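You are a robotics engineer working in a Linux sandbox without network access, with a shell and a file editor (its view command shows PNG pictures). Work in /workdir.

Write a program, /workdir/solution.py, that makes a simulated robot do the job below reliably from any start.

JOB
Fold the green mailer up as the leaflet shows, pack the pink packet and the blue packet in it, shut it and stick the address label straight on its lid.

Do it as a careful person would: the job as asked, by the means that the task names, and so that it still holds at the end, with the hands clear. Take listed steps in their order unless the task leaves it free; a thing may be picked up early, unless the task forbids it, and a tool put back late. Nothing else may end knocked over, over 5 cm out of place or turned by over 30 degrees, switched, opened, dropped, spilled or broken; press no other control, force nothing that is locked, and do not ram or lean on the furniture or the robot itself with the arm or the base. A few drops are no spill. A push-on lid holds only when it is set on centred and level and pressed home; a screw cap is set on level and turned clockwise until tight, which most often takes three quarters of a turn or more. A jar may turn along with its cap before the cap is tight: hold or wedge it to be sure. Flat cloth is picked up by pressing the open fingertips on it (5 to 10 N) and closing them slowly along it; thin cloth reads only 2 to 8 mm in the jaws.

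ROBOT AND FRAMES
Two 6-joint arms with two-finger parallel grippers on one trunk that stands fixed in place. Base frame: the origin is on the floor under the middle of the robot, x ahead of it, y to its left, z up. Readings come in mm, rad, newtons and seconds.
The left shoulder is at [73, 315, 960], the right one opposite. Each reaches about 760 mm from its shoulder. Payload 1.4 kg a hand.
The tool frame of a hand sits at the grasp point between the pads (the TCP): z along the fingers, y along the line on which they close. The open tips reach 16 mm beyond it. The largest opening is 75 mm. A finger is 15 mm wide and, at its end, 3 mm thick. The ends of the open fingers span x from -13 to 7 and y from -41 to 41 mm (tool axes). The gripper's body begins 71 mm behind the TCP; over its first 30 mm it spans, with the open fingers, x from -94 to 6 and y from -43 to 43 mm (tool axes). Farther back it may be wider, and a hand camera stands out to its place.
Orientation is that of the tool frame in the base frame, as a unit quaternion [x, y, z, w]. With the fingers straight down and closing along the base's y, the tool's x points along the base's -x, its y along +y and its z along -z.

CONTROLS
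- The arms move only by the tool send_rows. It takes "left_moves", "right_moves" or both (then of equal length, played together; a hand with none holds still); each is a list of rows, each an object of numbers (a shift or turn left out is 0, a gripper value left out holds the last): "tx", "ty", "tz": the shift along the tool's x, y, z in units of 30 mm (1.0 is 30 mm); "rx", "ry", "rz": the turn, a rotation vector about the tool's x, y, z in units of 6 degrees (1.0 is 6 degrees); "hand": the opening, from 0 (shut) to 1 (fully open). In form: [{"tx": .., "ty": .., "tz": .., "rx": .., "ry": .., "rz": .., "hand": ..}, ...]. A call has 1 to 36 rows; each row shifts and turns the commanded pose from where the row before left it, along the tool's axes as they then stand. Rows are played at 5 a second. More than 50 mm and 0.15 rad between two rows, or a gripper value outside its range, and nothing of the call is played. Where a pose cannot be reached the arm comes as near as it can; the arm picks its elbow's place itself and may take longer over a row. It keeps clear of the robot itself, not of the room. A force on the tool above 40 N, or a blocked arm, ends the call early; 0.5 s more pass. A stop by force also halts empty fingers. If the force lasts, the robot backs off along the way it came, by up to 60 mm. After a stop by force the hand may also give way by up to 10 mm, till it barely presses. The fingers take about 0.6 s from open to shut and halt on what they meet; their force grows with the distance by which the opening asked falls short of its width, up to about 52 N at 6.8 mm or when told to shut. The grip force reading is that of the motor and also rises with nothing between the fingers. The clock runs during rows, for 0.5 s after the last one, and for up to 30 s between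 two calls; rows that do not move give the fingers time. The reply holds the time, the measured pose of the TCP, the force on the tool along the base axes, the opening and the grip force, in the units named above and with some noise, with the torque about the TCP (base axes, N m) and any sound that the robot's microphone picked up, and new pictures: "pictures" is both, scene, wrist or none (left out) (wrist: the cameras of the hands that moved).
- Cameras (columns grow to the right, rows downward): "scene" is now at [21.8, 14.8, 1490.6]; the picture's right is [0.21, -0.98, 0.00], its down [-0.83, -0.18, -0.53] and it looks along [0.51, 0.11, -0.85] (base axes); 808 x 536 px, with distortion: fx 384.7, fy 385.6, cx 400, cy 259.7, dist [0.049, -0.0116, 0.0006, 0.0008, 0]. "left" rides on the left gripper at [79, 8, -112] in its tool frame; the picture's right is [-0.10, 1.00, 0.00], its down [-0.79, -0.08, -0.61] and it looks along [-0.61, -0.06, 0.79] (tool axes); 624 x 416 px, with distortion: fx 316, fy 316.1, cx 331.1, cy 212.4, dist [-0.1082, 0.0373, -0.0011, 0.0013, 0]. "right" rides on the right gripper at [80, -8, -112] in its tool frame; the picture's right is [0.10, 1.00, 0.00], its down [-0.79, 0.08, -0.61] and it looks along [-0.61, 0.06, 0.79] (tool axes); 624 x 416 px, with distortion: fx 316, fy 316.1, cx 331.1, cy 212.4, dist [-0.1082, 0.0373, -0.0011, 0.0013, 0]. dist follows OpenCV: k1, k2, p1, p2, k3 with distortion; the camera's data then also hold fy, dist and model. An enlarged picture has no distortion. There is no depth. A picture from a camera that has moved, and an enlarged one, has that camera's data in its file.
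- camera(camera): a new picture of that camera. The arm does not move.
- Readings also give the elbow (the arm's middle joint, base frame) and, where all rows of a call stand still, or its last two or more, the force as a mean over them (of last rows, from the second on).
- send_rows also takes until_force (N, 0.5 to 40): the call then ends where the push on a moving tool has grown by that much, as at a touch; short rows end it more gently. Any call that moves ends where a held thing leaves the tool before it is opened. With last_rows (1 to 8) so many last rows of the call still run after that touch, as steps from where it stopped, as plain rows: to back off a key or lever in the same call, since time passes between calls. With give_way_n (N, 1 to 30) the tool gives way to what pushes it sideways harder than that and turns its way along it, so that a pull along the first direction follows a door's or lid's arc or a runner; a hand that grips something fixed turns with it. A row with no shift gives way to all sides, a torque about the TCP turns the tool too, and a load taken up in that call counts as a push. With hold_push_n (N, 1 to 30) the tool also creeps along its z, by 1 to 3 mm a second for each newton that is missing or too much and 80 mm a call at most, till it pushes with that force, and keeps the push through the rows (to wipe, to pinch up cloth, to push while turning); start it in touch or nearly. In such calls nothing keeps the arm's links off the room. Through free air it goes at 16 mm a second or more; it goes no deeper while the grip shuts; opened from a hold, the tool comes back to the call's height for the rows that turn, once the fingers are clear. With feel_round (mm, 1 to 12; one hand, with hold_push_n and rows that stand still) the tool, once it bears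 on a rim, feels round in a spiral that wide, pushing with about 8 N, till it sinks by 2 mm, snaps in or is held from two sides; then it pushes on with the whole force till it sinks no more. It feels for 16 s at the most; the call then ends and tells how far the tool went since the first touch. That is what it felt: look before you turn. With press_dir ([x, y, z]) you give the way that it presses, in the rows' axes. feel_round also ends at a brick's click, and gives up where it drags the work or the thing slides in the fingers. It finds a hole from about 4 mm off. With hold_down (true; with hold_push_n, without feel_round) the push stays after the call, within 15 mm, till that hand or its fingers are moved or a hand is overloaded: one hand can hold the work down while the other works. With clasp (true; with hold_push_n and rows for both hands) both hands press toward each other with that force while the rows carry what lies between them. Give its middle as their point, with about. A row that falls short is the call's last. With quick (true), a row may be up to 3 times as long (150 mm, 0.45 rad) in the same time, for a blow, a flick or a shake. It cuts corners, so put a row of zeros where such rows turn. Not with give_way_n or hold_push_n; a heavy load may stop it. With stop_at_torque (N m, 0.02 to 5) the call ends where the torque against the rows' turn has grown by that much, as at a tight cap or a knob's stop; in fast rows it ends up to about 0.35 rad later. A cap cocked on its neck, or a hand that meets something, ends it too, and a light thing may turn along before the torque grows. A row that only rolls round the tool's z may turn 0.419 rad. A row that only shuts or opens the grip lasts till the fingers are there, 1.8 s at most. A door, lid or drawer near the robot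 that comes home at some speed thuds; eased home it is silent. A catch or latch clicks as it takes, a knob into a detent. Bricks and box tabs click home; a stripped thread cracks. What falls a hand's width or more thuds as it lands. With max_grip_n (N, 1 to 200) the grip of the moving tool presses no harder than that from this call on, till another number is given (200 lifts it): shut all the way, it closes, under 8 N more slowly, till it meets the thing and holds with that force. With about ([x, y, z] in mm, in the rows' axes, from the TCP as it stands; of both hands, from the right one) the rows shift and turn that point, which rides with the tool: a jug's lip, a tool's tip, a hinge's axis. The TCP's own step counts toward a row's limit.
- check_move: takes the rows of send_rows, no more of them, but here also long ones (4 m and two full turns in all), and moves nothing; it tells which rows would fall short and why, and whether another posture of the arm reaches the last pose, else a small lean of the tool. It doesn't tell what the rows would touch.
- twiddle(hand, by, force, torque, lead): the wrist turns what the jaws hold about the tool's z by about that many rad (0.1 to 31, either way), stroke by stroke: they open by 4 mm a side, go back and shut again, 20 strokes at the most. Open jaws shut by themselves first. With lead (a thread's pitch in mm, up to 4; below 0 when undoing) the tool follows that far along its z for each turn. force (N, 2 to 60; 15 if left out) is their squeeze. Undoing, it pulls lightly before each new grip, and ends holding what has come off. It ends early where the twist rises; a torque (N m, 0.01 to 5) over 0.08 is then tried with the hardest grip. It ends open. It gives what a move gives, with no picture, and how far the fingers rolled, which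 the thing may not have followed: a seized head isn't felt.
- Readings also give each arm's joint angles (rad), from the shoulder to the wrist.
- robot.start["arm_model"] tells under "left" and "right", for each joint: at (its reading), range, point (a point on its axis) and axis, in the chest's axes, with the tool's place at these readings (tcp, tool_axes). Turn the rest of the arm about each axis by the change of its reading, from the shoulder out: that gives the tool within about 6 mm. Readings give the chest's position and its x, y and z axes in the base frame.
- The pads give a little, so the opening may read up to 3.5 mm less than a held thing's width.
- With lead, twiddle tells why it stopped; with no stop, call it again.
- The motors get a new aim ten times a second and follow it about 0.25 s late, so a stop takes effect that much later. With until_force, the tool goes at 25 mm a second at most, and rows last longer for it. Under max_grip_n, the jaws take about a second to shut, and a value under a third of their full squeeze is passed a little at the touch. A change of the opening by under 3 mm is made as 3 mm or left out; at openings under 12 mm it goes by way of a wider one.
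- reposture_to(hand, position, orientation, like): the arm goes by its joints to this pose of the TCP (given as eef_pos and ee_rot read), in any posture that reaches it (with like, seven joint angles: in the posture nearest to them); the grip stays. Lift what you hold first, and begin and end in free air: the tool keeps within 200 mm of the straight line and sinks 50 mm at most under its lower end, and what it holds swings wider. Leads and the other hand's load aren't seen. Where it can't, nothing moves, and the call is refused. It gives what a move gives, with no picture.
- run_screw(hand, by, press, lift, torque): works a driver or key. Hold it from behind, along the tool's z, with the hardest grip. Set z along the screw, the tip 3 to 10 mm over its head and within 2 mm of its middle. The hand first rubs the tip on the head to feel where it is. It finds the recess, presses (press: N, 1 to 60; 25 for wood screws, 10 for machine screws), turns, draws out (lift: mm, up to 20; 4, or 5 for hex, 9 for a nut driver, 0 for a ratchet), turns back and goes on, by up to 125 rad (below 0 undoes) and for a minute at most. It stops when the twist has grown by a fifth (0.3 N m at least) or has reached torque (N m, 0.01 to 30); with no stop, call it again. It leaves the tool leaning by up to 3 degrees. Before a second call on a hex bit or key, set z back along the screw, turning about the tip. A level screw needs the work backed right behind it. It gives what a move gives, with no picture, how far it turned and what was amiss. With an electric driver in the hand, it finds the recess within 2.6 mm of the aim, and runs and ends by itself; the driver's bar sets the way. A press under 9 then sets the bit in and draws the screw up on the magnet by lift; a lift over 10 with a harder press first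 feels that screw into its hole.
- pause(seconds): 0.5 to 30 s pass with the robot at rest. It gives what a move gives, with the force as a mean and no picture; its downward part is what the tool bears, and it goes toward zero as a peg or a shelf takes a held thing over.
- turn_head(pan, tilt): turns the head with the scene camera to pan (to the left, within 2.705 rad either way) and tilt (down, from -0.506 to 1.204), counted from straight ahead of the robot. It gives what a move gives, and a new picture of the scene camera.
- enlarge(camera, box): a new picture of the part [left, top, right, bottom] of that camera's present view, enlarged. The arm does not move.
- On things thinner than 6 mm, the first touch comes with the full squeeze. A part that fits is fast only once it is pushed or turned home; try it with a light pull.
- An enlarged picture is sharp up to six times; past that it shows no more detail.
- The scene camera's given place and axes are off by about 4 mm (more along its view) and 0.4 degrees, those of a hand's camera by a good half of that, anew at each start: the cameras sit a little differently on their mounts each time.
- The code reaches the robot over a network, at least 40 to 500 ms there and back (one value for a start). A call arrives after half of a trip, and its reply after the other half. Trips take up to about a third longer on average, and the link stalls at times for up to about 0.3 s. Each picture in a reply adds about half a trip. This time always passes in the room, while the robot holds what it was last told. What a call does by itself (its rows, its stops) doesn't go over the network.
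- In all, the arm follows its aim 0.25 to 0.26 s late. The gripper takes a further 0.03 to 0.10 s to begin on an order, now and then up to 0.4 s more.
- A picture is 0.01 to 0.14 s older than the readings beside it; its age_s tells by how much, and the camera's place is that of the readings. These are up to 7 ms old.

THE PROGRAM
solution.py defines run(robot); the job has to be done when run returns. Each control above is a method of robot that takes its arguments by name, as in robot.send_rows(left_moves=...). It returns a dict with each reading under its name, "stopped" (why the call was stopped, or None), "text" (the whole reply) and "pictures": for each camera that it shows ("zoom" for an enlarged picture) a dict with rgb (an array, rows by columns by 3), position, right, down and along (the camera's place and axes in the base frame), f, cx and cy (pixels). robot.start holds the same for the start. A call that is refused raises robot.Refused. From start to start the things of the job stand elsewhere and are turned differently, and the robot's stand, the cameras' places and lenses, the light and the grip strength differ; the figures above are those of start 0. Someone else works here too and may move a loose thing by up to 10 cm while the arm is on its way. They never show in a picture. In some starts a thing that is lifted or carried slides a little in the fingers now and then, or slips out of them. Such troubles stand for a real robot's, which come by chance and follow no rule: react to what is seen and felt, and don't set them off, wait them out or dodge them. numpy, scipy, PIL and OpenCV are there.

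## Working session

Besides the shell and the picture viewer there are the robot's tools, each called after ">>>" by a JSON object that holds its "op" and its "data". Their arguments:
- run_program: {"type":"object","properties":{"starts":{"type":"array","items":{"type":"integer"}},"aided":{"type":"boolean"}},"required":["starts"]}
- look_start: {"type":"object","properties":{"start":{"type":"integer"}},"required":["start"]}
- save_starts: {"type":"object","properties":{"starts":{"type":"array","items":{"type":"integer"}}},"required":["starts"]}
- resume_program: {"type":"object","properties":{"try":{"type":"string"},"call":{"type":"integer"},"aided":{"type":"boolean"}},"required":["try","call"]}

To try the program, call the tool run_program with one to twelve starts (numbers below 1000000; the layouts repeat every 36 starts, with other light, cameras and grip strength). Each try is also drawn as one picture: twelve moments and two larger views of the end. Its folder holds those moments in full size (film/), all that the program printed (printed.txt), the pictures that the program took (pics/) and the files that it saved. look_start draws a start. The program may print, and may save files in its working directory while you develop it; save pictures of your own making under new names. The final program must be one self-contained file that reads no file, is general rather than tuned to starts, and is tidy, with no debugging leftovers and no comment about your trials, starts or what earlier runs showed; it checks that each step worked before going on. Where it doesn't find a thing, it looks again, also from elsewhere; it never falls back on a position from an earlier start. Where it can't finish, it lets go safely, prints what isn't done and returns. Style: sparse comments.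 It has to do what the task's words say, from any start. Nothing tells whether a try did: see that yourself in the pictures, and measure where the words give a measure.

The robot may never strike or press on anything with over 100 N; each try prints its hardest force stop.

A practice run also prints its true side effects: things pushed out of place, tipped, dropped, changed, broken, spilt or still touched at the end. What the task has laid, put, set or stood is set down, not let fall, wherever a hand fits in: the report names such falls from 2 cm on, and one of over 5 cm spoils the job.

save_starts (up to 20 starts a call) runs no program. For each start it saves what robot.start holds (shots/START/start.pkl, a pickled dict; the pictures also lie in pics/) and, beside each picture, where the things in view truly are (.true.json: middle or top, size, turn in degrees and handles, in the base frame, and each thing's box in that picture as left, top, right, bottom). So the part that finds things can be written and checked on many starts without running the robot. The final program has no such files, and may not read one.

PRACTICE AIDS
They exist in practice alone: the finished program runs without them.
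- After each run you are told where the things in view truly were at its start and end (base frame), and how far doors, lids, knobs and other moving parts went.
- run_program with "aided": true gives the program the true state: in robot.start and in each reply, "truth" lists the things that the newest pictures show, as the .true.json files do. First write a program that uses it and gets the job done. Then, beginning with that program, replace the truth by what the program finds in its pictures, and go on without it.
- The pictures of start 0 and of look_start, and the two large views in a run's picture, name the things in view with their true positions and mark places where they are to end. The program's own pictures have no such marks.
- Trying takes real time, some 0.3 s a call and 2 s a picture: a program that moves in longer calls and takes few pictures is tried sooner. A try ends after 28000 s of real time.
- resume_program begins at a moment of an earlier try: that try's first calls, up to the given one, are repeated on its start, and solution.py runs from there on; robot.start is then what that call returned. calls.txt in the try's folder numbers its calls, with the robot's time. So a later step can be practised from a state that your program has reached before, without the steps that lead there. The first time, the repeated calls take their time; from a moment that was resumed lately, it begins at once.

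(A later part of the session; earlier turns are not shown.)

>>> {"op": "run_program", "data": {"starts": [477,478,479,480,481,482,483,484,485,486,487,488]}}

```text
start 477: the program ran to its end; ended at 1657 s after 770 calls; force stops 0; side effects: none; picture: runs/111_start477/film.png
truly, at the start (base frame, mm): green mailer middle [321.0, -78.0, 741.0], turned -73.0 degrees; pink packet middle [318.0, 300.0, 749.0], turned -88.0 degrees; green mailer inside top [325.0, -77.0, 743.0], turned -73.0 degrees; blue packet middle [428.0, 393.0, 749.0], turned -37.0 degrees; address label middle [453.0, -270.0, 815.0], turned -115.0 degrees; green mailer front wall middle [235.0, -104.0, 741.0], turned to 0.0 degrees (shut 90.0, open 0.0); green mailer right outer wall middle [356.0, -193.0, 741.0], turned to -0.0 degrees (shut 90.0, open 0.0); green mailer right front ear middle [268.0, -210.0, 741.0], turned to -0.0 degrees (shut 90.0, open 0.0); green mailer right wall top middle [366.0, -226.0, 741.0], turned to 0.0 degrees (shut 90.0, open 0.0); green mailer back wall middle [408.0, -51.0, 741.0], turned to -0.0 degrees (shut 90.0, open 0.0); green mailer right back ear middle [439.0, -158.0, 741.0], turned to 0.0 degrees (shut 90.0, open 0.0); green mailer right inner wall middle [376.0, -259.0, 741.0], turned to 0.0 degrees (shut 90.0, open 0.0); green mailer left front ear middle [203.0, 2.0, 741.0], turned to -0.0 degrees (shut 90.0, open 0.0); green mailer left outer wall middle [286.0, 37.0, 741.0], turned to -0.0 degrees (shut 90.0, open 0.0); green mailer left inner wall middle [266.0, 103.0, 741.0], turned to 0.0 degrees (shut 90.0, open 0.0); green mailer left wall top middle [276.0, 70.0, 741.0], turned to 0.0 degrees (shut 90.0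, open 0.0)
truly, at the end (base frame, mm): green mailer middle [372.0, -98.0, 741.0], turned -80.0 degrees; blue packet middle [375.0, -66.0, 752.0], turned 7.0 degrees; address label middle [379.0, -116.0, 804.0], turned -81.0 degrees; teal swab middle [339.0, -533.0, 755.0], turned -6.0 degrees; teal swab middle [337.0, -558.0, 755.0], turned -6.0 degrees; oil stained swab middle [334.0, -583.0, 755.0], turned -6.0 degrees; teal swab middle [331.0, -608.0, 755.0], turned -6.0 degrees; green mailer right wall top middle [386.0, -182.0, 804.0], turned to 90.9 degrees (shut 90.0, open 0.0); swab rest middle [331.0, -608.0, 747.0], turned -96.0 degrees; teal swab middle [328.0, -632.0, 755.0], turned -6.0 degrees; label feeder middle [487.0, -286.0, 777.0], turned -115.0 degrees; green mailer right front ear middle [354.0, -187.0, 772.0], turned to 89.5 degrees (shut 90.0, open 0.0); teal swab middle [326.0, -657.0, 755.0], turned -6.0 degrees; green mailer right outer wall middle [387.0, -185.0, 773.0], turned to 89.6 degrees (shut 90.0, open 0.0); green mailer right inner wall middle [386.0, -178.0, 773.0], turned to 88.4 degrees (shut 90.0, open 0.0); green mailer right lid wing middle [385.0, -172.0, 779.0], turned to 94.4 degrees (shut 90.0, open 0.0)
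truly, parts that move: green mailer front wall turns from 90 (shut) to 0 (open) degrees: 0 at the start, 0 to 158.9 on the way, 89.4 at the end; green mailer right outer wall turns from 90 (shut) to 0 (open) degrees: -0 at the start, -0 to 90.4 on the way, 89.6 at the end; green mailer right front ear turns from 90 (shut) to 0 (open) degrees: -0 at the start, -71.4 to 142.9 on the way, 89.5 at the end; green mailer right wall top turns from 90 (shut) to 0 (open) degrees: 0 at the start, 0 to 98.3 on the way, 90.9 at the end; green mailer back wall turns from 90 (shut) to 0 (open) degrees: -0 at the start, -0 to 162.1 on the way, 91 at the end; green mailer right back ear turns from 90 (shut) to 0 (open) degrees: 0 at the start, -44.3 to 141.9 on the way, 89.5 at the end; green mailer right inner wall turns from 90 (shut) to 0 (open) degrees: 0 at the start, 0 to 112.7 on the way, 88.4 at the end; green mailer left front ear turns from 90 (shut) to 0 (open) degrees: -0 at the start, -71.4 to 144.6 on the way, 89.5 at the end

start 478: the program ran to its end; ended at 1754 s after 793 calls; force stops 0; side effects: none; picture: runs/111_start478/film.png
truly, at the start (base frame, mm): green mailer middle [396.0, -167.0, 742.0], turned 30.0 degrees; pink packet middle [372.0, 278.0, 749.0], turned -53.0 degrees; green mailer inside top [394.0, -164.0, 743.0], turned 30.0 degrees; blue packet middle [493.0, 213.0, 749.0], turned -2.0 degrees; address label middle [415.0, -411.0, 815.0], turned -71.0 degrees; green mailer tuck flap middle [265.0, 62.0, 741.0], turned to 0.0 degrees (shut 90.0, open 0.0); green mailer lid middle [307.0, -12.0, 742.0], turned to -0.0 degrees (shut 90.0, open 0.0); green mailer right lid wing middle [394.0, 39.0, 742.0], turned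 to -0.0 degrees (shut 90.0, open 0.0); green mailer left outer wall middle [292.0, -227.0, 742.0], turned to -0.0 degrees (shut 90.0, open 0.0); green mailer left lid wing middle [220.0, -61.0, 742.0], turned to -0.0 degrees (shut 90.0, open 0.0); green mailer left wall top middle [262.0, -244.0, 742.0], turned to -0.0 degrees (shut 90.0, open 0.0); green mailer left front ear middle [344.0, -300.0, 742.0], turned to -0.0 degrees (shut 90.0, open 0.0); green mailer left inner wall middle [232.0, -261.0, 742.0], turned to -0.0 degrees (shut 90.0, open 0.0); green mailer left back ear middle [256.0, -145.0, 742.0], turned to -0.0 degrees (shut 90.0, open 0.0); green mailer back wall middle [351.0, -89.0, 742.0], turned to -0.0 degrees (shut 90.0, open 0.0); green mailer front wall middle [441.0, -246.0, 742.0], turned to -0.0 degrees (shut 90.0, open 0.0)
truly, at the end (base frame, mm): green mailer middle [376.0, -139.0, 741.0], turned -83.0 degrees; blue packet middle [376.0, -109.0, 752.0], turned 5.0 degrees; address label middle [376.0, -156.0, 804.0], turned -83.0 degrees; label feeder middle [450.0, -400.0, 777.0], turned -71.0 degrees; green mailer right wall top middle [385.0, -223.0, 804.0], turned to 91.1 degrees (shut 90.0, open 0.0); teal swab middle [424.0, -524.0, 755.0], turned -3.0 degrees; green mailer right front ear middle [352.0, -227.0, 772.0], turned to 89.5 degrees (shut 90.0, open 0.0); green mailer right outer wall middle [386.0, -226.0, 773.0], turned to 89.6 degrees (shut 90.0, open 0.0); teal swab middle [423.0, -549.0, 755.0], turned -3.0 degrees; green mailer right lid wing middle [385.0, -213.0, 779.0], turned to 94.6 degrees (shut 90.0, open 0.0); green mailer right inner wall middle [385.0, -219.0, 773.0], turned to 88.2 degrees (shut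 90.0, open 0.0); oil stained swab middle [421.0, -573.0, 755.0], turned -3.0 degrees; teal swab middle [420.0, -598.0, 755.0], turned -3.0 degrees; swab rest middle [420.0, -598.0, 747.0], turned -93.0 degrees; green mailer lid middle [376.0, -138.0, 802.0], turned to 91.3 degrees (shut 90.0, open 0.0); teal swab middle [418.0, -623.0, 755.0], turned -3.0 degrees
truly, parts that move: green mailer tuck flap turns from 90 (shut) to 0 (open) degrees: 0 at the start, 0 to 115.6 on the way, 88.3 at the end; green mailer lid turns from 90 (shut) to 0 (open) degrees: -0 at the start, -52.7 to 91.3 on the way, 91.3 at the end; green mailer right lid wing turns from 90 (shut) to 0 (open) degrees: -0 at the start, -0 to 172 on the way, 94.6 at the end; green mailer left outer wall turns from 90 (shut) to 0 (open) degrees: -0 at the start, -0 to 90.4 on the way, 89.6 at the end; green mailer left lid wing turns from 90 (shut) to 0 (open) degrees: -0 at the start, -1.1 to 137.1 on the way, 97.9 at the end; green mailer left wall top turns from 90 (shut) to 0 (open) degrees: -0 at the start, -0.1 to 98.1 on the way, 91.5 at the end; green mailer left front ear turns from 90 (shut) to 0 (open) degrees: -0 at the start, -68.6 to 138.7 on the way, 89.5 at the end; green mailer left inner wall turns from 90 (shut) to 0 (open) degrees: -0 at the start, -0 to 107.7 on the way, 87.9 at the end

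start 479: the program ran to its end; ended at 1789 s after 799 calls; force stops 0; side effects: none; picture: runs/111_start479/film.png
truly, at the start (base frame, mm): green mailer middle [291.0, -127.0, 741.0], turned -124.0 degrees; pink packet middle [425.0, 162.0, 749.0], turned -113.0 degrees; green mailer inside top [294.0, -129.0, 743.0], turned -124.0 degrees; blue packet middle [298.0, 149.0, 749.0], turned 90.0 degrees; address label middle [215.0, -498.0, 815.0], turned -83.0 degrees; green mailer left front ear middle [279.0, 15.0, 741.0], turned to -0.0 degrees (shut 90.0, open 0.0); green mailer right back ear middle [302.0, -269.0, 741.0], turned to 0.0 degrees (shut 90.0, open 0.0); green mailer back wall middle [366.0, -178.0, 741.0], turned to -0.0 degrees (shut 90.0, open 0.0); green mailer left outer wall middle [358.0, -28.0, 741.0], turned to -0.0 degrees (shut 90.0, open 0.0); green mailer right outer wall middle [223.0, -226.0, 741.0], turned to -0.0 degrees (shut 90.0, open 0.0); green mailer right lid wing middle [383.0, -311.0, 741.0], turned to 0.0 degrees (shut 90.0, open 0.0); green mailer left wall top middle [378.0, 1.0, 741.0], turned to 0.0 degrees (shut 90.0, open 0.0); green mailer front wall middle [216.0, -76.0, 741.0], turned to 0.0 degrees (shut 90.0, open 0.0); green mailer right wall top middle [203.0, -255.0, 741.0], turned to 0.0 degrees (shut 90.0, open 0.0); green mailer left inner wall middle [397.0, 29.0, 741.0], turned to 0.0 degrees (shut 90.0, open 0.0); green mailer lid middle [439.0, -228.0, 741.0], turned to -0.0 degrees (shut 90.0, open 0.0)
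truly, at the end (base frame, mm): green mailer middle [366.0, -155.0, 741.0], turned -79.0 degrees; blue packet middle [368.0, -132.0, 752.0], turned -170.0 degrees; address label middle [367.0, -168.0, 804.0], turned -78.0 degrees; label feeder middle [252.0, -493.0, 777.0], turned -83.0 degrees; green mailer right wall top middle [383.0, -238.0, 804.0], turned to 90.7 degrees (shut 90.0, open 0.0); green mailer right front ear middle [350.0, -245.0, 772.0], turned to 89.5 degrees (shut 90.0, open 0.0); green mailer right outer wall middle [383.0, -242.0, 773.0], turned to 89.6 degrees (shut 90.0, open 0.0); green mailer right lid wing middle [381.0, -228.0, 779.0], turned to 95.1 degrees (shut 90.0, open 0.0); green mailer right inner wall middle [382.0, -235.0, 773.0], turned to 88.6 degrees (shut 90.0, open 0.0); teal swab middle [347.0, -628.0, 755.0], turned -4.0 degrees; green mailer lid middle [366.0, -155.0, 802.0], turned to 91.3 degrees (shut 90.0, open 0.0); green mailer front wall middle [308.0, -167.0, 773.0], turned to 89.4 degrees (shut 90.0, open 0.0); green mailer tuck flap middle [311.0, -166.0, 772.0], turned to 88.3 degrees (shut 90.0, open 0.0); teal swab middle [346.0, -653.0, 755.0], turned -4.0 degrees; oil stained swab middle [344.0, -678.0, 755.0], turned -4.0 degrees; teal swab middle [342.0, -703.0, 755.0], turned -4.0 degrees
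truly, parts that move: green mailer left front ear turns from 90 (shut) to 0 (open) degrees: -0 at the start, -65.6 to 142.4 on the way, 89.5 at the end; green mailer right back ear turns from 90 (shut) to 0 (open) degrees: 0 at the start, -46.6 to 135.9 on the way, 89.5 at the end; green mailer back wall turns from 90 (shut) to 0 (open) degrees: -0 at the start, -0 to 152.1 on the way, 91 at the end; green mailer left outer wall turns from 90 (shut) to 0 (open) degrees: -0 at the start, -0 to 90.4 on the way, 89.6 at the end; green mailer right outer wall turns from 90 (shut) to 0 (open) degrees: -0 at the start, -0 to 90.4 on the way, 89.6 at the end; green mailer right lid wing turns from 90 (shut) to 0 (open) degrees: 0 at the start, 0 to 172 on the way, 95.1 at the end; green mailer left wall top turns from 90 (shut) to 0 (open) degrees: 0 at the start, -0.1 to 98.4 on the way, 91.3 at the end; green mailer front wall turns from 90 (shut) to 0 (open) degrees: 0 at the start, 0 to 157.1 on the way, 89.4 at the end

start 480: the program ran to its end; ended at 1806 s after 766 calls; force stops 0; side effects: none; picture: runs/111_start480/film.png
truly, at the start (base frame, mm): green mailer middle [393.0, -107.0, 741.0], turned -57.0 degrees; pink packet middle [340.0, 386.0, 749.0], turned 166.0 degrees; green mailer inside top [396.0, -104.0, 743.0], turned -57.0 degrees; blue packet middle [467.0, 262.0, 749.0], turned -14.0 degrees; address label middle [540.0, -362.0, 815.0], turned -64.0 degrees; green mailer front wall middle [317.0, -156.0, 741.0], turned to 0.0 degrees (shut 90.0, open 0.0); green mailer left front ear middle [257.0, -62.0, 741.0], turned to -0.0 degrees (shut 90.0, open 0.0); green mailer left inner wall middle [289.0, 52.0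, 741.0], turned to 0.0 degrees (shut 90.0, open 0.0); green mailer left outer wall middle [327.0, -6.0, 741.0], turned to -0.0 degrees (shut 90.0, open 0.0); green mailer left wall top middle [308.0, 23.0, 741.0], turned to 0.0 degrees (shut 90.0, open 0.0); green mailer left back ear middle [406.0, 35.0, 741.0], turned to 0.0 degrees (shut 90.0, open 0.0); green mailer right front ear middle [379.0, -249.0, 741.0], turned to -0.0 degrees (shut 90.0, open 0.0); green mailer back wall middle [469.0, -57.0, 741.0], turned to -0.0 degrees (shut 90.0, open 0.0); green mailer right outer wall middle [458.0, -207.0, 741.0], turned to -0.0 degrees (shut 90.0, open 0.0); green mailer left lid wing middle [489.0, 76.0, 741.0], turned to 0.0 degrees (shut 90.0, open 0.0); green mailer right wall top middle [477.0, -236.0, 741.0], turned to 0.0 degrees (shut 90.0, open 0.0)
truly, at the end (base frame, mm): green mailer middle [371.0, -180.0, 741.0], turned -88.0 degrees; blue packet middle [372.0, -151.0, 752.0], turned -1.0 degrees; address label middle [370.0, -197.0, 804.0], turned -89.0 degrees; green mailer right wall top middle [373.0, -265.0, 804.0], turned to 90.5 degrees (shut 90.0, open 0.0); green mailer right front ear middle [340.0, -266.0, 772.0], turned to 89.5 degrees (shut 90.0, open 0.0); green mailer right outer wall middle [373.0, -268.0, 773.0], turned to 89.6 degrees (shut 90.0, open 0.0); green mailer right lid wing middle [374.0, -254.0, 779.0], turned to 95.4 degrees (shut 90.0, open 0.0); green mailer right inner wall middle [373.0, -261.0, 773.0], turned to 88.8 degrees (shut 90.0, open 0.0); green mailer lid middle [371.0, -180.0, 802.0], turned to 91.3 degrees (shut 90.0, open 0.0); teal swab middle [438.0, -551.0, 755.0], turned -1.0 degrees; green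 mailer front wall middle [312.0, -181.0, 773.0], turned to 89.4 degrees (shut 90.0, open 0.0); teal swab middle [437.0, -576.0, 755.0], turned -1.0 degrees; green mailer tuck flap middle [315.0, -181.0, 772.0], turned to 88.2 degrees (shut 90.0, open 0.0); oil stained swab middle [436.0, -601.0, 755.0], turned -1.0 degrees; teal swab middle [436.0, -626.0, 755.0], turned -1.0 degrees; green mailer back wall middle [429.0, -178.0, 773.0], turned to 91.0 degrees (shut 90.0, open 0.0)
truly, parts that move: green mailer front wall turns from 90 (shut) to 0 (open) degrees: 0 at the start, 0 to 159.8 on the way, 89.4 at the end; green mailer left front ear turns from 90 (shut) to 0 (open) degrees: -0 at the start, -74.3 to 143 on the way, 89.5 at the end; green mailer left inner wall turns from 90 (shut) to 0 (open) degrees: 0 at the start, 0 to 109.8 on the way, 87.6 at the end; green mailer left outer wall turns from 90 (shut) to 0 (open) degrees: -0 at the start, -0 to 90.4 on the way, 89.6 at the end; green mailer left wall top turns from 90 (shut) to 0 (open) degrees: 0 at the start, -0.2 to 99.6 on the way, 91.7 at the end; green mailer left back ear turns from 90 (shut) to 0 (open) degrees: 0 at the start, -75 to 141.7 on the way, 89.5 at the end; green mailer right front ear turns from 90 (shut) to 0 (open) degrees: -0 at the start, -74.3 to 141.1 on the way, 89.5 at the end; green mailer back wall turns from 90 (shut) to 0 (open) degrees: -0 at the start, -0 to 161.3 on the way, 91 at the end
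Could not pack the blue packet: the blue packet was moved.

start 481: the program ran to its end; ended at 1676 s after 829 calls; force stops 1, the hardest at 40 N; side effects: none; picture: runs/111_start481/film.png
truly, at the start (base frame, mm): green mailer middle [262.0, 51.0, 741.0], turned -90.0 degrees; pink packet middle [260.0, 275.0, 752.0], turned 151.0 degrees; green mailer inside top [266.0, 51.0, 743.0], turned -90.0 degrees; blue packet middle [402.0, 276.0, 749.0], turned -61.0 degrees; address label middle [490.0, -376.0, 815.0], turned -70.0 degrees; green mailer left back ear middle [351.0, 162.0, 741.0], turned to 0.0 degrees (shut 90.0, open 0.0); green mailer right back ear middle [352.0, -60.0, 741.0], turned to 0.0 degrees (shut 90.0, open 0.0); green mailer right wall top middle [263.0, -104.0, 741.0], turned to 0.0 degrees (shut 90.0, open 0.0); green mailer right outer wall middle [263.0, -69.0, 741.0], turned to 0.0 degrees (shut 90.0, open 0.0); green mailer right inner wall middle [263.0, -139.0, 741.0], turned to 0.0 degrees (shut 90.0, open 0.0); green mailer left wall top middle [261.0, 205.0, 742.0], turned to -0.0 degrees (shut 90.0, open 0.0); green mailer left outer wall middle [261.0, 171.0, 742.0], turned to 0.0 degrees (shut 90.0, open 0.0); green mailer left lid wing middle [442.0, 152.0, 741.0], turned to 0.0 degrees (shut 90.0, open 0.0); green mailer left inner wall middle [261.0, 240.0, 741.0], turned to -0.0 degrees (shut 90.0, open 0.0); green mailer right lid wing middle [443.0, -49.0, 741.0], turned to 0.0 degrees (shut 90.0, open 0.0); green mailer back wall middle [353.0, 51.0, 741.0], turned to -0.0 degrees (shut 90.0, open 0.0)
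truly, at the end (base frame, mm): green mailer middle [368.0, -177.0, 741.0], turned -83.0 degrees; blue packet middle [374.0, -151.0, 752.0], turned 5.0 degrees; address label middle [369.0, -191.0, 804.0], turned -83.0 degrees; green mailer right wall top middle [378.0, -262.0, 804.0], turned to 91.2 degrees (shut 90.0, open 0.0); green mailer right front ear middle [345.0, -265.0, 772.0], turned to 89.5 degrees (shut 90.0, open 0.0); green mailer right outer wall middle [379.0, -265.0, 773.0], turned to 89.6 degrees (shut 90.0, open 0.0); green mailer right lid wing middle [378.0, -252.0, 779.0], turned to 94.0 degrees (shut 90.0, open 0.0); green mailer right inner wall middle [378.0, -258.0, 773.0], turned to 88.1 degrees (shut 90.0, open 0.0); green mailer lid middle [369.0, -177.0, 802.0], turned to 91.4 degrees (shut 90.0, open 0.0); teal swab middle [455.0, -546.0, 755.0], turned 3.0 degrees; green mailer front wall middle [309.0, -184.0, 773.0], turned to 89.4 degrees (shut 90.0, open 0.0); green mailer tuck flap middle [312.0, -184.0, 772.0], turned to 88.2 degrees (shut 90.0, open 0.0); label feeder middle [525.0, -363.0, 777.0], turned -70.0 degrees; teal swab middle [457.0, -571.0, 755.0], turned 3.0 degrees; oil stained swab middle [458.0, -596.0, 755.0], turned 3.0 degrees; teal swab middle [460.0, -621.0, 755.0], turned 3.0 degrees
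truly, parts that move: green mailer left back ear turns from 90 (shut) to 0 (open) degrees: 0 at the start, -76.6 to 145.6 on the way, 89.5 at the end; green mailer right back ear turns from 90 (shut) to 0 (open) degrees: 0 at the start, -50.5 to 140.5 on the way, 89.5 at the end; green mailer right wall top turns from 90 (shut) to 0 (open) degrees: 0 at the start, -0.2 to 98.1 on the way, 91.2 at the end; green mailer right outer wall turns from 90 (shut) to 0 (open) degrees: 0 at the start, 0 to 90.4 on the way, 89.6 at the end; green mailer right inner wall turns from 90 (shut) to 0 (open) degrees: 0 at the start, 0 to 112.1 on the way, 88.1 at the end; green mailer left wall top turns from 90 (shut) to 0 (open) degrees: -0 at the start, -0.1 to 98.7 on the way, 90.3 at the end; green mailer left outer wall turns from 90 (shut) to 0 (open) degrees: 0 at the start, 0 to 90.4 on the way, 89.6 at the end; green mailer left lid wing turns from 90 (shut) to 0 (open) degrees: 0 at the start, -2.2 to 138.6 on the way, 97.7 at the end
Could not fold the left back ear: the card does not follow the hand.
Could not lock the left side: a hand was stopped.

start 482: the program ran to its end; ended at 1531 s after 806 calls; force stops 1, the hardest at 40 N; side effects: none; picture: runs/111_start482/film.png
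truly, at the start (base frame, mm): green mailer middle [402.0, -167.0, 741.0], turned -131.0 degrees; pink packet middle [444.0, 182.0, 749.0], turned -141.0 degrees; green mailer inside top [405.0, -170.0, 743.0], turned -131.0 degrees; blue packet middle [542.0, 79.0, 749.0], turned -20.0 degrees; address label middle [424.0, -445.0, 815.0], turned -135.0 degrees; green mailer right outer wall middle [323.0, -258.0, 741.0], turned to -0.0 degrees (shut 90.0, open 0.0); green mailer right wall top middle [300.0, -284.0, 741.0], turned to 0.0 degrees (shut 90.0, open 0.0); green mailer right back ear middle [396.0, -310.0, 741.0], turned to 0.0 degrees (shut 90.0, open 0.0); green mailer right front ear middle [261.0, -192.0, 741.0], turned to -0.0 degrees (shut 90.0, open 0.0); green mailer right inner wall middle [278.0, -310.0, 741.0], turned to 0.0 degrees (shut 90.0, open 0.0); green mailer back wall middle [470.0, -227.0, 741.0], turned to -0.0 degrees (shut 90.0, open 0.0); green mailer front wall middle [334.0, -108.0, 741.0], turned to 0.0 degrees (shut 90.0, open 0.0); green mailer left front ear middle [407.0, -25.0, 741.0], turned to -0.0 degrees (shut 90.0, open 0.0); green mailer right lid wing middle [472.0, -361.0, 741.0], turned to 0.0 degrees (shut 90.0, open 0.0); green mailer lid middle [537.0, -285.0, 741.0], turned to -0.0 degrees (shut 90.0, open 0.0); green mailer left outer wall middle [480.0, -77.0, 741.0], turned to -0.0 degrees (shut 90.0, open 0.0)
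truly, at the end (base frame, mm): green mailer middle [372.0, -199.0, 741.0], turned -79.0 degrees; blue packet middle [367.0, -173.0, 752.0], turned 9.0 degrees; address label middle [374.0, -215.0, 804.0], turned -79.0 degrees; green mailer right wall top middle [388.0, -283.0, 804.0], turned to 90.7 degrees (shut 90.0, open 0.0); green mailer right front ear middle [356.0, -289.0, 772.0], turned to 89.5 degrees (shut 90.0, open 0.0); green mailer right outer wall middle [389.0, -286.0, 773.0], turned to 89.6 degrees (shut 90.0, open 0.0); green mailer right lid wing middle [387.0, -273.0, 779.0], turned to 93.4 degrees (shut 90.0, open 0.0); label feeder middle [450.0, -471.0, 777.0], turned -135.0 degrees; green mailer right inner wall middle [387.0, -279.0, 773.0], turned to 88.6 degrees (shut 90.0, open 0.0); green mailer lid middle [373.0, -199.0, 802.0], turned to 91.5 degrees (shut 90.0, open 0.0); green mailer front wall middle [314.0, -210.0, 773.0], turned to 89.4 degrees (shut 90.0, open 0.0); green mailer tuck flap middle [317.0, -209.0, 772.0], turned to 88.1 degrees (shut 90.0, open 0.0); teal swab middle [420.0, -631.0, 755.0], turned -6.0 degrees; green mailer back wall middle [430.0, -188.0, 773.0], turned to 90.8 degrees (shut 90.0, open 0.0); green mailer left wall top middle [356.0, -115.0, 804.0], turned to 90.8 degrees (shut 90.0, open 0.0); teal swab middle [417.0, -655.0, 755.0], turned -6.0 degrees
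truly, parts that move: green mailer right outer wall turns from 90 (shut) to 0 (open) degrees: -0 at the start, -0 to 90.4 on the way, 89.6 at the end; green mailer right wall top turns from 90 (shut) to 0 (open) degrees: 0 at the start, 0 to 90.9 on the way, 90.7 at the end; green mailer right back ear turns from 90 (shut) to 0 (open) degrees: 0 at the start, -45.8 to 137.7 on the way, 89.5 at the end; green mailer right front ear turns from 90 (shut) to 0 (open) degrees: -0 at the start, -67.1 to 143.7 on the way, 89.5 at the end; green mailer right inner wall turns from 90 (shut) to 0 (open) degrees: 0 at the start, 0 to 105.6 on the way, 88.6 at the end; green mailer back wall turns from 90 (shut) to 0 (open) degrees: -0 at the start, -0 to 159.2 on the way, 90.8 at the end; green mailer front wall turns from 90 (shut) to 0 (open) degrees: 0 at the start, 0 to 157.5 on the way, 89.4 at the end; green mailer left front ear turns from 90 (shut) to 0 (open) degrees: -0 at the start, -67.1 to 141.9 on the way, 89.5 at the end
Could not lock the left side: a hand was stopped.

start 483: the program ran to its end; ended at 1732 s after 826 calls; force stops 0; side effects: none; picture: runs/111_start483/film.png
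truly, at the start (base frame, mm): green mailer middle [414.0, -119.0, 742.0], turned 53.0 degrees; pink packet middle [300.0, 194.0, 749.0], turned 147.0 degrees; green mailer inside top [411.0, -117.0, 743.0], turned 53.0 degrees; blue packet middle [453.0, 172.0, 749.0], turned -168.0 degrees; address label middle [555.0, -394.0, 815.0], turned -60.0 degrees; green mailer right lid wing middle [331.0, 70.0, 742.0], turned to -0.0 degrees (shut 90.0, open 0.0); green mailer left outer wall middle [341.0, -215.0, 742.0], turned to 0.0 degrees (shut 90.0, open 0.0); green mailer left wall top middle [320.0, -243.0, 742.0], turned to -0.0 degrees (shut 90.0, open 0.0); green mailer lid middle [271.0, -11.0, 742.0], turned to 0.0 degrees (shut 90.0, open 0.0); green mailer right back ear middle [410.0, 23.0, 742.0], turned to -0.0 degrees (shut 90.0, open 0.0); green mailer left inner wall middle [299.0, -270.0, 742.0], turned to -0.0 degrees (shut 90.0, open 0.0); green mailer tuck flap middle [203.0, 41.0, 741.0], turned to 0.0 degrees (shut 90.0, open 0.0); green mailer left back ear middle [276.0, -154.0, 742.0], turned to -0.0 degrees (shut 90.0, open 0.0); green mailer left front ear middle [417.0, -262.0, 742.0], turned to 0.0 degrees (shut 90.0, open 0.0); green mailer back wall middle [342.0, -64.0, 742.0], turned to -0.0 degrees (shut 90.0, open 0.0); green mailer front wall middle [486.0, -174.0, 742.0], turned to -0.0 degrees (shut 90.0, open 0.0)
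truly, at the end (base frame, mm): green mailer middle [364.0, -200.0, 741.0], turned -81.0 degrees; blue packet middle [362.0, -173.0, 752.0], turned -172.0 degrees; address label middle [364.0, -213.0, 804.0], turned -81.0 degrees; green mailer right wall top middle [377.0, -284.0, 804.0], turned to 91.0 degrees (shut 90.0, open 0.0); green mailer right front ear middle [345.0, -289.0, 772.0], turned to 89.5 degrees (shut 90.0, open 0.0); green mailer right outer wall middle [378.0, -287.0, 773.0], turned to 89.6 degrees (shut 90.0, open 0.0); green mailer right lid wing middle [377.0, -274.0, 779.0], turned to 93.8 degrees (shut 90.0, open 0.0); green mailer right inner wall middle [377.0, -280.0, 773.0], turned to 88.4 degrees (shut 90.0, open 0.0); green mailer lid middle [364.0, -200.0, 802.0], turned to 91.4 degrees (shut 90.0, open 0.0); green mailer front wall middle [305.0, -209.0, 773.0], turned to 89.4 degrees (shut 90.0, open 0.0); green mailer tuck flap middle [308.0, -209.0, 772.0], turned to 88.2 degrees (shut 90.0, open 0.0); green mailer back wall middle [421.0, -190.0, 773.0], turned to 90.9 degrees (shut 90.0, open 0.0); teal swab middle [483.0, -573.0, 755.0], turned 1.0 degrees; green mailer left wall top middle [350.0, -116.0, 804.0], turned to 91.8 degrees (shut 90.0, open 0.0); teal swab middle [484.0, -598.0, 755.0], turned 1.0 degrees; green mailer left lid wing middle [353.0, -127.0, 779.0], turned to 98.0 degrees (shut 90.0, open 0.0)
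truly, parts that move: green mailer right lid wing turns from 90 (shut) to 0 (open) degrees: -0 at the start, -0 to 172 on the way, 93.8 at the end; green mailer left outer wall turns from 90 (shut) to 0 (open) degrees: 0 at the start, -0.4 to 90.4 on the way, 89.6 at the end; green mailer left wall top turns from 90 (shut) to 0 (open) degrees: -0 at the start, -0.1 to 98.2 on the way, 91.8 at the end; green mailer lid turns from 90 (shut) to 0 (open) degrees: 0 at the start, -50.1 to 91.4 on the way, 91.4 at the end; green mailer right back ear turns from 90 (shut) to 0 (open) degrees: -0 at the start, -52.1 to 141.2 on the way, 89.5 at the end; green mailer left inner wall turns from 90 (shut) to 0 (open) degrees: -0 at the start, -0 to 112.6 on the way, 87.6 at the end; green mailer tuck flap turns from 90 (shut) to 0 (open) degrees: 0 at the start, 0 to 115.6 on the way, 88.2 at the end; green mailer left back ear turns from 90 (shut) to 0 (open) degrees: -0 at the start, -77.4 to 140.7 on the way, 89.5 at the end
Could not fold the left back ear: the card does not follow the hand.

start 484: the program ran to its end; ended at 1623 s after 741 calls; force stops 0; side effects: none; picture: runs/111_start484/film.png
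truly, at the start (base frame, mm): green mailer middle [422.0, 19.0, 741.0], turned -101.0 degrees; pink packet middle [418.0, 415.0, 749.0], turned -9.0 degrees; green mailer inside top [426.0, 18.0, 743.0], turned -101.0 degrees; blue packet middle [523.0, 308.0, 749.0], turned -142.0 degrees; address label middle [390.0, -309.0, 815.0], turned -78.0 degrees; green mailer right front ear middle [314.0, -74.0, 741.0], turned to -0.0 degrees (shut 90.0, open 0.0); green mailer left front ear middle [355.0, 145.0, 741.0], turned to -0.0 degrees (shut 90.0, open 0.0); green mailer front wall middle [334.0, 36.0, 741.0], turned to 0.0 degrees (shut 90.0, open 0.0); green mailer left inner wall middle [457.0, 205.0, 741.0], turned to 0.0 degrees (shut 90.0, open 0.0); green mailer right outer wall middle [400.0, -99.0, 741.0], turned to -0.0 degrees (shut 90.0, open 0.0); green mailer left wall top middle [451.0, 171.0, 741.0], turned to 0.0 degrees (shut 90.0, open 0.0); green mailer right wall top middle [394.0, -133.0, 741.0], turned to 0.0 degrees (shut 90.0, open 0.0); green mailer left outer wall middle [444.0, 137.0, 741.0], turned to -0.0 degrees (shut 90.0, open 0.0); green mailer right inner wall middle [388.0, -167.0, 741.0], turned to 0.0 degrees (shut 90.0, open 0.0); green mailer right back ear middle [489.0, -106.0, 741.0], turned to 0.0 degrees (shut 90.0, open 0.0); green mailer left back ear middle [530.0, 112.0, 741.0], turned to 0.0 degrees (shut 90.0, open 0.0)
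truly, at the end (base frame, mm): green mailer middle [394.0, -58.0, 741.0], turned -79.0 degrees; blue packet middle [390.0, -28.0, 752.0], turned -169.0 degrees; address label middle [398.0, -72.0, 804.0], turned -79.0 degrees; label feeder middle [427.0, -301.0, 777.0], turned -78.0 degrees; teal swab middle [503.0, -431.0, 755.0], turned 1.0 degrees; teal swab middle [504.0, -456.0, 755.0], turned 1.0 degrees; oil stained swab middle [505.0, -481.0, 755.0], turned 1.0 degrees; teal swab middle [505.0, -506.0, 755.0], turned 1.0 degrees; teal swab middle [506.0, -531.0, 755.0], turned 1.0 degrees; swab rest middle [505.0, -506.0, 747.0], turned -89.0 degrees; teal swab middle [506.0, -556.0, 755.0], turned 1.0 degrees; green mailer right wall top middle [411.0, -142.0, 805.0], turned to 90.3 degrees (shut 90.0, open 0.0); teal swab middle [507.0, -581.0, 755.0], turned 1.0 degrees; green mailer right front ear middle [378.0, -148.0, 772.0], turned to 89.5 degrees (shut 90.0, open 0.0); green mailer right outer wall middle [411.0, -145.0, 773.0], turned to 89.6 degrees (shut 90.0, open 0.0); green mailer right inner wall middle [410.0, -138.0, 773.0], turned to 89.0 degrees (shut 90.0, open 0.0)
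truly, parts that move: green mailer right front ear turns from 90 (shut) to 0 (open) degrees: -0 at the start, -69.8 to 145.2 on the way, 89.5 at the end; green mailer left front ear turns from 90 (shut) to 0 (open) degrees: -0 at the start, -69.8 to 145.1 on the way, 89.5 at the end; green mailer front wall turns from 90 (shut) to 0 (open) degrees: 0 at the start, 0 to 158.4 on the way, 89.4 at the end; green mailer left inner wall turns from 90 (shut) to 0 (open) degrees: 0 at the start, 0 to 107.3 on the way, 88.4 at the end; green mailer right outer wall turns from 90 (shut) to 0 (open) degrees: -0 at the start, -0 to 90.4 on the way, 89.6 at the end; green mailer left wall top turns from 90 (shut) to 0 (open) degrees: 0 at the start, 0 to 98 on the way, 91 at the end; green mailer right wall top turns from 90 (shut) to 0 (open) degrees: 0 at the start, -0.1 to 95.3 on the way, 90.3 at the end; green mailer left outer wall turns from 90 (shut) to 0 (open) degrees: -0 at the start, -0 to 90.4 on the way, 89.6 at the end

start 485: the program ran to its end; ended at 1631 s after 813 calls; force stops 0; side effects: none; picture: runs/111_start485/film.png
truly, at the start (base frame, mm): green mailer middle [441.0, 16.0, 742.0], turned 132.0 degrees; pink packet middle [265.0, 335.0, 749.0], turned -41.0 degrees; green mailer inside top [438.0, 14.0, 743.0], turned 132.0 degrees; blue packet middle [391.0, 377.0, 749.0], turned 142.0 degrees; address label middle [431.0, -332.0, 815.0], turned -67.0 degrees; teal swab middle [447.0, -454.0, 755.0], turned 6.0 degrees; teal swab middle [450.0, -478.0, 755.0], turned 6.0 degrees; green mailer right inner wall middle [314.0, 156.0, 742.0], turned to -0.0 degrees (shut 90.0, open 0.0); oil stained swab middle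 [452.0, -503.0, 755.0], turned 6.0 degrees; green mailer right wall top middle [337.0, 131.0, 742.0], turned to -0.0 degrees (shut 90.0, open 0.0); label feeder middle [465.0, -318.0, 777.0], turned -67.0 degrees; teal swab middle [455.0, -528.0, 755.0], turned 6.0 degrees; green mailer right outer wall middle [360.0, 105.0, 742.0], turned to -0.0 degrees (shut 90.0, open 0.0); swab rest middle [455.0, -528.0, 747.0], turned -84.0 degrees; teal swab middle [457.0, -553.0, 755.0], turned 6.0 degrees; green mailer right back ear middle [300.0, 39.0, 742.0], turned to -0.0 degrees (shut 90.0, open 0.0)
truly, at the end (base frame, mm): green mailer middle [367.0, -166.0, 741.0], turned -78.0 degrees; blue packet middle [371.0, -141.0, 752.0], turned -168.0 degrees; address label middle [371.0, -182.0, 804.0], turned -78.0 degrees; green mailer right wall top middle [386.0, -249.0, 804.0], turned to 90.9 degrees (shut 90.0, open 0.0); green mailer right front ear middle [353.0, -256.0, 772.0], turned to 89.5 degrees (shut 90.0, open 0.0); green mailer right outer wall middle [386.0, -252.0, 773.0], turned to 89.6 degrees (shut 90.0, open 0.0); teal swab middle [447.0, -454.0, 755.0], turned 6.0 degrees; green mailer right lid wing middle [384.0, -239.0, 779.0], turned to 93.8 degrees (shut 90.0, open 0.0); green mailer right inner wall middle [385.0, -245.0, 773.0], turned to 88.4 degrees (shut 90.0, open 0.0); teal swab middle [450.0, -478.0, 755.0], turned 6.0 degrees; label feeder middle [465.0, -318.0, 777.0], turned -67.0 degrees; oil stained swab middle [452.0, -503.0, 755.0], turned 6.0 degrees; teal swab middle [455.0, -528.0, 755.0], turned 6.0 degrees; green mailer lid middle [368.0, -165.0, 802.0], turned to 91.3 degrees (shut 90.0, open 0.0); swab rest middle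 [455.0, -528.0, 747.0], turned -84.0 degrees; green mailer front wall middle [309.0, -178.0, 773.0], turned to 89.3 degrees (shut 90.0, open 0.0)
truly, parts that move: green mailer right inner wall turns from 90 (shut) to 0 (open) degrees: -0 at the start, -0 to 109.4 on the way, 88.4 at the end; green mailer right wall top turns from 90 (shut) to 0 (open) degrees: -0 at the start, -0.1 to 98.6 on the way, 90.9 at the end; green mailer right outer wall turns from 90 (shut) to 0 (open) degrees: -0 at the start, -0.2 to 90.4 on the way, 89.6 at the end; green mailer right back ear turns from 90 (shut) to 0 (open) degrees: -0 at the start, -43.1 to 140.1 on the way, 89.5 at the end; green mailer left lid wing turns from 90 (shut) to 0 (open) degrees: -0 at the start, -0.5 to 135.1 on the way, 98.2 at the end; green mailer tuck flap turns from 90 (shut) to 0 (open) degrees: 0 at the start, 0 to 115.6 on the way, 88.3 at the end; green mailer back wall turns from 90 (shut) to 0 (open) degrees: -0 at the start, -0 to 161.6 on the way, 91 at the end; green mailer right lid wing turns from 90 (shut) to 0 (open) degrees: -0 at the start, -0 to 172 on the way, 93.8 at the end
Could not pack the pink packet: there is no room to carry the pink packet.

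start 486: the program ran to its end; ended at 2071 s after 867 calls; force stops 0; side effects: none; picture: runs/111_start486/film.png
truly, at the start (base frame, mm): green mailer middle [437.0, 10.0, 742.0], turned 1.0 degrees; pink packet middle [276.0, 454.0, 749.0], turned 28.0 degrees; green mailer inside top [437.0, 14.0, 743.0], turned 1.0 degrees; blue packet middle [403.0, 392.0, 749.0], turned 63.0 degrees; address label middle [455.0, -195.0, 815.0], turned -95.0 degrees; green mailer tuck flap middle [433.0, 275.0, 741.0], turned to 0.0 degrees (shut 90.0, open 0.0); green mailer left lid wing middle [334.0, 189.0, 742.0], turned to -0.0 degrees (shut 90.0, open 0.0); green mailer lid middle [434.0, 190.0, 742.0], turned to -0.0 degrees (shut 90.0, open 0.0); teal swab middle [481.0, -401.0, 755.0], turned 6.0 degrees; teal swab middle [483.0, -426.0, 755.0], turned 6.0 degrees; oil stained swab middle [486.0, -451.0, 755.0], turned 6.0 degrees; teal swab middle [488.0, -475.0, 755.0], turned 6.0 degrees; swab rest middle [488.0, -475.0, 747.0], turned -84.0 degrees; teal swab middle [491.0, -500.0, 755.0], turned 6.0 degrees; green mailer left back ear middle [324.0, 98.0, 742.0], turned to -0.0 degrees (shut 90.0, open 0.0); green mailer right lid wing middle [535.0, 192.0, 742.0], turned to -0.0 degrees (shut 90.0, open 0.0)
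truly, at the end (base frame, mm): green mailer middle [385.0, -32.0, 741.0], turned -71.0 degrees; blue packet middle [384.0, -5.0, 752.0], turned 18.0 degrees; address label middle [390.0, -48.0, 804.0], turned -71.0 degrees; teal swab middle [481.0, -401.0, 755.0], turned 6.0 degrees; teal swab middle [483.0, -426.0, 755.0], turned 6.0 degrees; oil stained swab middle [486.0, -451.0, 755.0], turned 6.0 degrees; teal swab middle [488.0, -475.0, 755.0], turned 6.0 degrees; teal swab middle [491.0, -500.0, 755.0], turned 6.0 degrees; swab rest middle [488.0, -475.0, 747.0], turned -84.0 degrees; teal swab middle [493.0, -525.0, 755.0], turned 6.0 degrees; teal swab middle [495.0, -550.0, 755.0], turned 6.0 degrees; label feeder middle [492.0, -199.0, 777.0], turned -95.0 degrees; mailer leaflet middle [640.0, 457.0, 873.0], turned -85.0 degrees; green mailer right wall top middle [412.0, -113.0, 804.0], turned to 91.3 degrees (shut 90.0, open 0.0); green mailer right front ear middle [381.0, -124.0, 772.0], turned to 89.5 degrees (shut 90.0, open 0.0); green mailer right outer wall middle [414.0, -116.0, 773.0], turned to 89.6 degrees (shut 90.0, open 0.0)
truly, parts that move: green mailer tuck flap turns from 90 (shut) to 0 (open) degrees: 0 at the start, 0 to 115.5 on the way, 88.3 at the end; green mailer left lid wing turns from 90 (shut) to 0 (open) degrees: -0 at the start, -0.2 to 131.2 on the way, 98.5 at the end; green mailer lid turns from 90 (shut) to 0 (open) degrees: -0 at the start, -51.1 to 91.3 on the way, 91.3 at the end; green mailer left back ear turns from 90 (shut) to 0 (open) degrees: -0 at the start, -73 to 140.5 on the way, 89.5 at the end; green mailer right lid wing turns from 90 (shut) to 0 (open) degrees: -0 at the start, -0 to 172 on the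 way, 95.5 at the end; green mailer left front ear turns from 90 (shut) to 0 (open) degrees: -0 at the start, -71.1 to 147.5 on the way, 89.5 at the end; travel case clasp turns from 0 (shut) to 80 (open) degrees: 70 at the start, 70 to 70 on the way, 70 at the end; green mailer back wall turns from 90 (shut) to 0 (open) degrees: -0 at the start, -0 to 160.7 on the way, 91 at the end
Could not pack the pink packet: there is no room to carry the pink packet.

start 487: the program ran to its end; ended at 1516 s after 750 calls; force stops 0; side effects: none; picture: runs/111_start487/film.png
truly, at the start (base frame, mm): green mailer middle [478.0, -121.0, 742.0], turned 3.0 degrees; pink packet middle [407.0, 319.0, 749.0], turned -148.0 degrees; green mailer inside top [478.0, -117.0, 743.0], turned 3.0 degrees; blue packet middle [544.0, 274.0, 749.0], turned -17.0 degrees; address label middle [436.0, -360.0, 815.0], turned -90.0 degrees; green mailer left lid wing middle [368.0, 53.0, 742.0], turned to -0.0 degrees (shut 90.0, open 0.0); green mailer tuck flap middle [463.0, 143.0, 741.0], turned to 0.0 degrees (shut 90.0, open 0.0); green mailer lid middle [468.0, 58.0, 742.0], turned to -0.0 degrees (shut 90.0, open 0.0); green mailer left back ear middle [362.0, -39.0, 742.0], turned to -0.0 degrees (shut 90.0, open 0.0); green mailer left inner wall middle [289.0, -132.0, 742.0], turned to -0.0 degrees (shut 90.0, open 0.0); green mailer left wall top middle [324.0, -130.0, 742.0], turned to -0.0 degrees (shut 90.0, open 0.0); green mailer left outer wall middle [358.0, -128.0, 742.0], turned to -0.0 degrees (shut 90.0, open 0.0); green mailer left front ear middle [372.0, -217.0, 742.0], turned to -0.0 degrees (shut 90.0, open 0.0); green mailer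 back wall middle [473.0, -31.0, 742.0], turned to -0.0 degrees (shut 90.0, open 0.0); green mailer front wall middle [483.0, -211.0, 742.0], turned to -0.0 degrees (shut 90.0, open 0.0); green mailer right lid wing middle [568.0, 64.0, 742.0], turned to -0.0 degrees (shut 90.0, open 0.0)
truly, at the end (base frame, mm): green mailer middle [389.0, -91.0, 741.0], turned -83.0 degrees; blue packet middle [393.0, -65.0, 752.0], turned 8.0 degrees; address label middle [392.0, -108.0, 804.0], turned -83.0 degrees; label feeder middle [473.0, -360.0, 777.0], turned -90.0 degrees; teal swab middle [392.0, -565.0, 755.0], turned -5.0 degrees; teal swab middle [390.0, -590.0, 755.0], turned -5.0 degrees; oil stained swab middle [388.0, -614.0, 755.0], turned -5.0 degrees; green mailer right wall top middle [400.0, -175.0, 804.0], turned to 91.2 degrees (shut 90.0, open 0.0); green mailer right front ear middle [367.0, -180.0, 772.0], turned to 89.5 degrees (shut 90.0, open 0.0); teal swab middle [385.0, -639.0, 755.0], turned -5.0 degrees; green mailer right outer wall middle [401.0, -179.0, 773.0], turned to 89.6 degrees (shut 90.0, open 0.0); swab rest middle [385.0, -639.0, 747.0], turned -95.0 degrees; green mailer right inner wall middle [400.0, -172.0, 773.0], turned to 88.2 degrees (shut 90.0, open 0.0); green mailer right lid wing middle [400.0, -166.0, 779.0], turned to 94.0 degrees (shut 90.0, open 0.0); teal swab middle [383.0, -664.0, 755.0], turned -5.0 degrees; teal swab middle [381.0, -689.0, 755.0], turned -5.0 degrees
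truly, parts that move: green mailer left lid wing turns from 90 (shut) to 0 (open) degrees: -0 at the start, -1.9 to 138.1 on the way, 98.5 at the end; green mailer tuck flap turns from 90 (shut) to 0 (open) degrees: 0 at the start, 0 to 115.5 on the way, 88.3 at the end; green mailer lid turns from 90 (shut) to 0 (open) degrees: -0 at the start, -55.2 to 91.3 on the way, 91.3 at the end; green mailer left back ear turns from 90 (shut) to 0 (open) degrees: -0 at the start, -74.8 to 144.6 on the way, 89.5 at the end; green mailer left inner wall turns from 90 (shut) to 0 (open) degrees: -0 at the start, -0 to 110 on the way, 87.7 at the end; green mailer left wall top turns from 90 (shut) to 0 (open) degrees: -0 at the start, -0.1 to 98.2 on the way, 91.7 at the end; green mailer left outer wall turns from 90 (shut) to 0 (open) degrees: -0 at the start, -0 to 90.4 on the way, 89.6 at the end; green mailer left front ear turns from 90 (shut) to 0 (open) degrees: -0 at the start, -68.1 to 141.7 on the way, 89.5 at the end

start 488: the program ran to its end; ended at 1780 s after 785 calls; force stops 0; side effects: none; picture: runs/111_start488/film.png
truly, at the start (base frame, mm): green mailer middle [292.0, 103.0, 742.0], turned -93.0 degrees; pink packet middle [502.0, 311.0, 749.0], turned -19.0 degrees; green mailer inside top [296.0, 103.0, 743.0], turned -93.0 degrees; blue packet middle [245.0, 272.0, 752.0], turned -2.0 degrees; address label middle [327.0, -263.0, 815.0], turned -113.0 degrees; green mailer right outer wall middle [286.0, -16.0, 741.0], turned to -0.0 degrees (shut 90.0, open 0.0); green mailer left inner wall middle [302.0, 292.0, 741.0], turned to 0.0 degrees (shut 90.0, open 0.0); green mailer right wall top middle [284.0, -51.0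, 741.0], turned to 0.0 degrees (shut 90.0, open 0.0); green mailer left wall top middle [300.0, 258.0, 741.0], turned to 0.0 degrees (shut 90.0, open 0.0); green mailer right front ear middle [197.0, -3.0, 741.0], turned to -0.0 degrees (shut 90.0, open 0.0); green mailer right inner wall middle [282.0, -86.0, 741.0], turned to 0.0 degrees (shut 90.0, open 0.0); green mailer left outer wall middle [299.0, 223.0, 741.0], turned to -0.0 degrees (shut 90.0, open 0.0); green mailer right back ear middle [375.0, -12.0, 742.0], turned to -0.0 degrees (shut 90.0, open 0.0); green mailer left back ear middle [387.0, 210.0, 742.0], turned to 0.0 degrees (shut 90.0, open 0.0); green mailer front wall middle [202.0, 108.0, 741.0], turned to -0.0 degrees (shut 90.0, open 0.0); green mailer left front ear middle [209.0, 219.0, 741.0], turned to -0.0 degrees (shut 90.0, open 0.0)
truly, at the end (base frame, mm): green mailer middle [391.0, -75.0, 741.0], turned -77.0 degrees; blue packet middle [390.0, -45.0, 752.0], turned 10.0 degrees; address label middle [396.0, -95.0, 804.0], turned -77.0 degrees; label feeder middle [361.0, -277.0, 777.0], turned -113.0 degrees; teal swab middle [462.0, -447.0, 755.0], turned 2.0 degrees; teal swab middle [463.0, -472.0, 755.0], turned 2.0 degrees; oil stained swab middle [464.0, -497.0, 755.0], turned 2.0 degrees; teal swab middle [464.0, -522.0, 755.0], turned 2.0 degrees; teal swab middle [465.0, -547.0, 755.0], turned 2.0 degrees; swab rest middle [464.0, -522.0, 747.0], turned -88.0 degrees; teal swab middle [466.0, -572.0, 755.0], turned 2.0 degrees; green mailer right wall top middle [410.0, -158.0, 804.0], turned to 90.6 degrees (shut 90.0, open 0.0); teal swab middle [466.0, -597.0, 755.0], turned 2.0 degrees; green mailer right front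 ear middle [378.0, -165.0, 772.0], turned to 89.5 degrees (shut 90.0, open 0.0); green mailer right outer wall middle [411.0, -161.0, 773.0], turned to 89.6 degrees (shut 90.0, open 0.0); green mailer right inner wall middle [409.0, -154.0, 773.0], turned to 88.8 degrees (shut 90.0, open 0.0)
truly, parts that move: green mailer right outer wall turns from 90 (shut) to 0 (open) degrees: -0 at the start, -0 to 90.4 on the way, 89.6 at the end; green mailer left inner wall turns from 90 (shut) to 0 (open) degrees: 0 at the start, 0 to 111.1 on the way, 88.1 at the end; green mailer right wall top turns from 90 (shut) to 0 (open) degrees: 0 at the start, -0.1 to 98.3 on the way, 90.6 at the end; green mailer left wall top turns from 90 (shut) to 0 (open) degrees: 0 at the start, 0 to 98.8 on the way, 91.2 at the end; green mailer right front ear turns from 90 (shut) to 0 (open) degrees: -0 at the start, -71 to 144.1 on the way, 89.5 at the end; green mailer right inner wall turns from 90 (shut) to 0 (open) degrees: 0 at the start, 0 to 110.6 on the way, 88.8 at the end; green mailer left outer wall turns from 90 (shut) to 0 (open) degrees: -0 at the start, -0 to 90.4 on the way, 89.6 at the end; green mailer right back ear turns from 90 (shut) to 0 (open) degrees: -0 at the start, -49.7 to 142.1 on the way, 89.5 at the end
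Could not fold the right back ear: there is no room to fold an ear.
Could not stick the label on: the mailer was moved.
```

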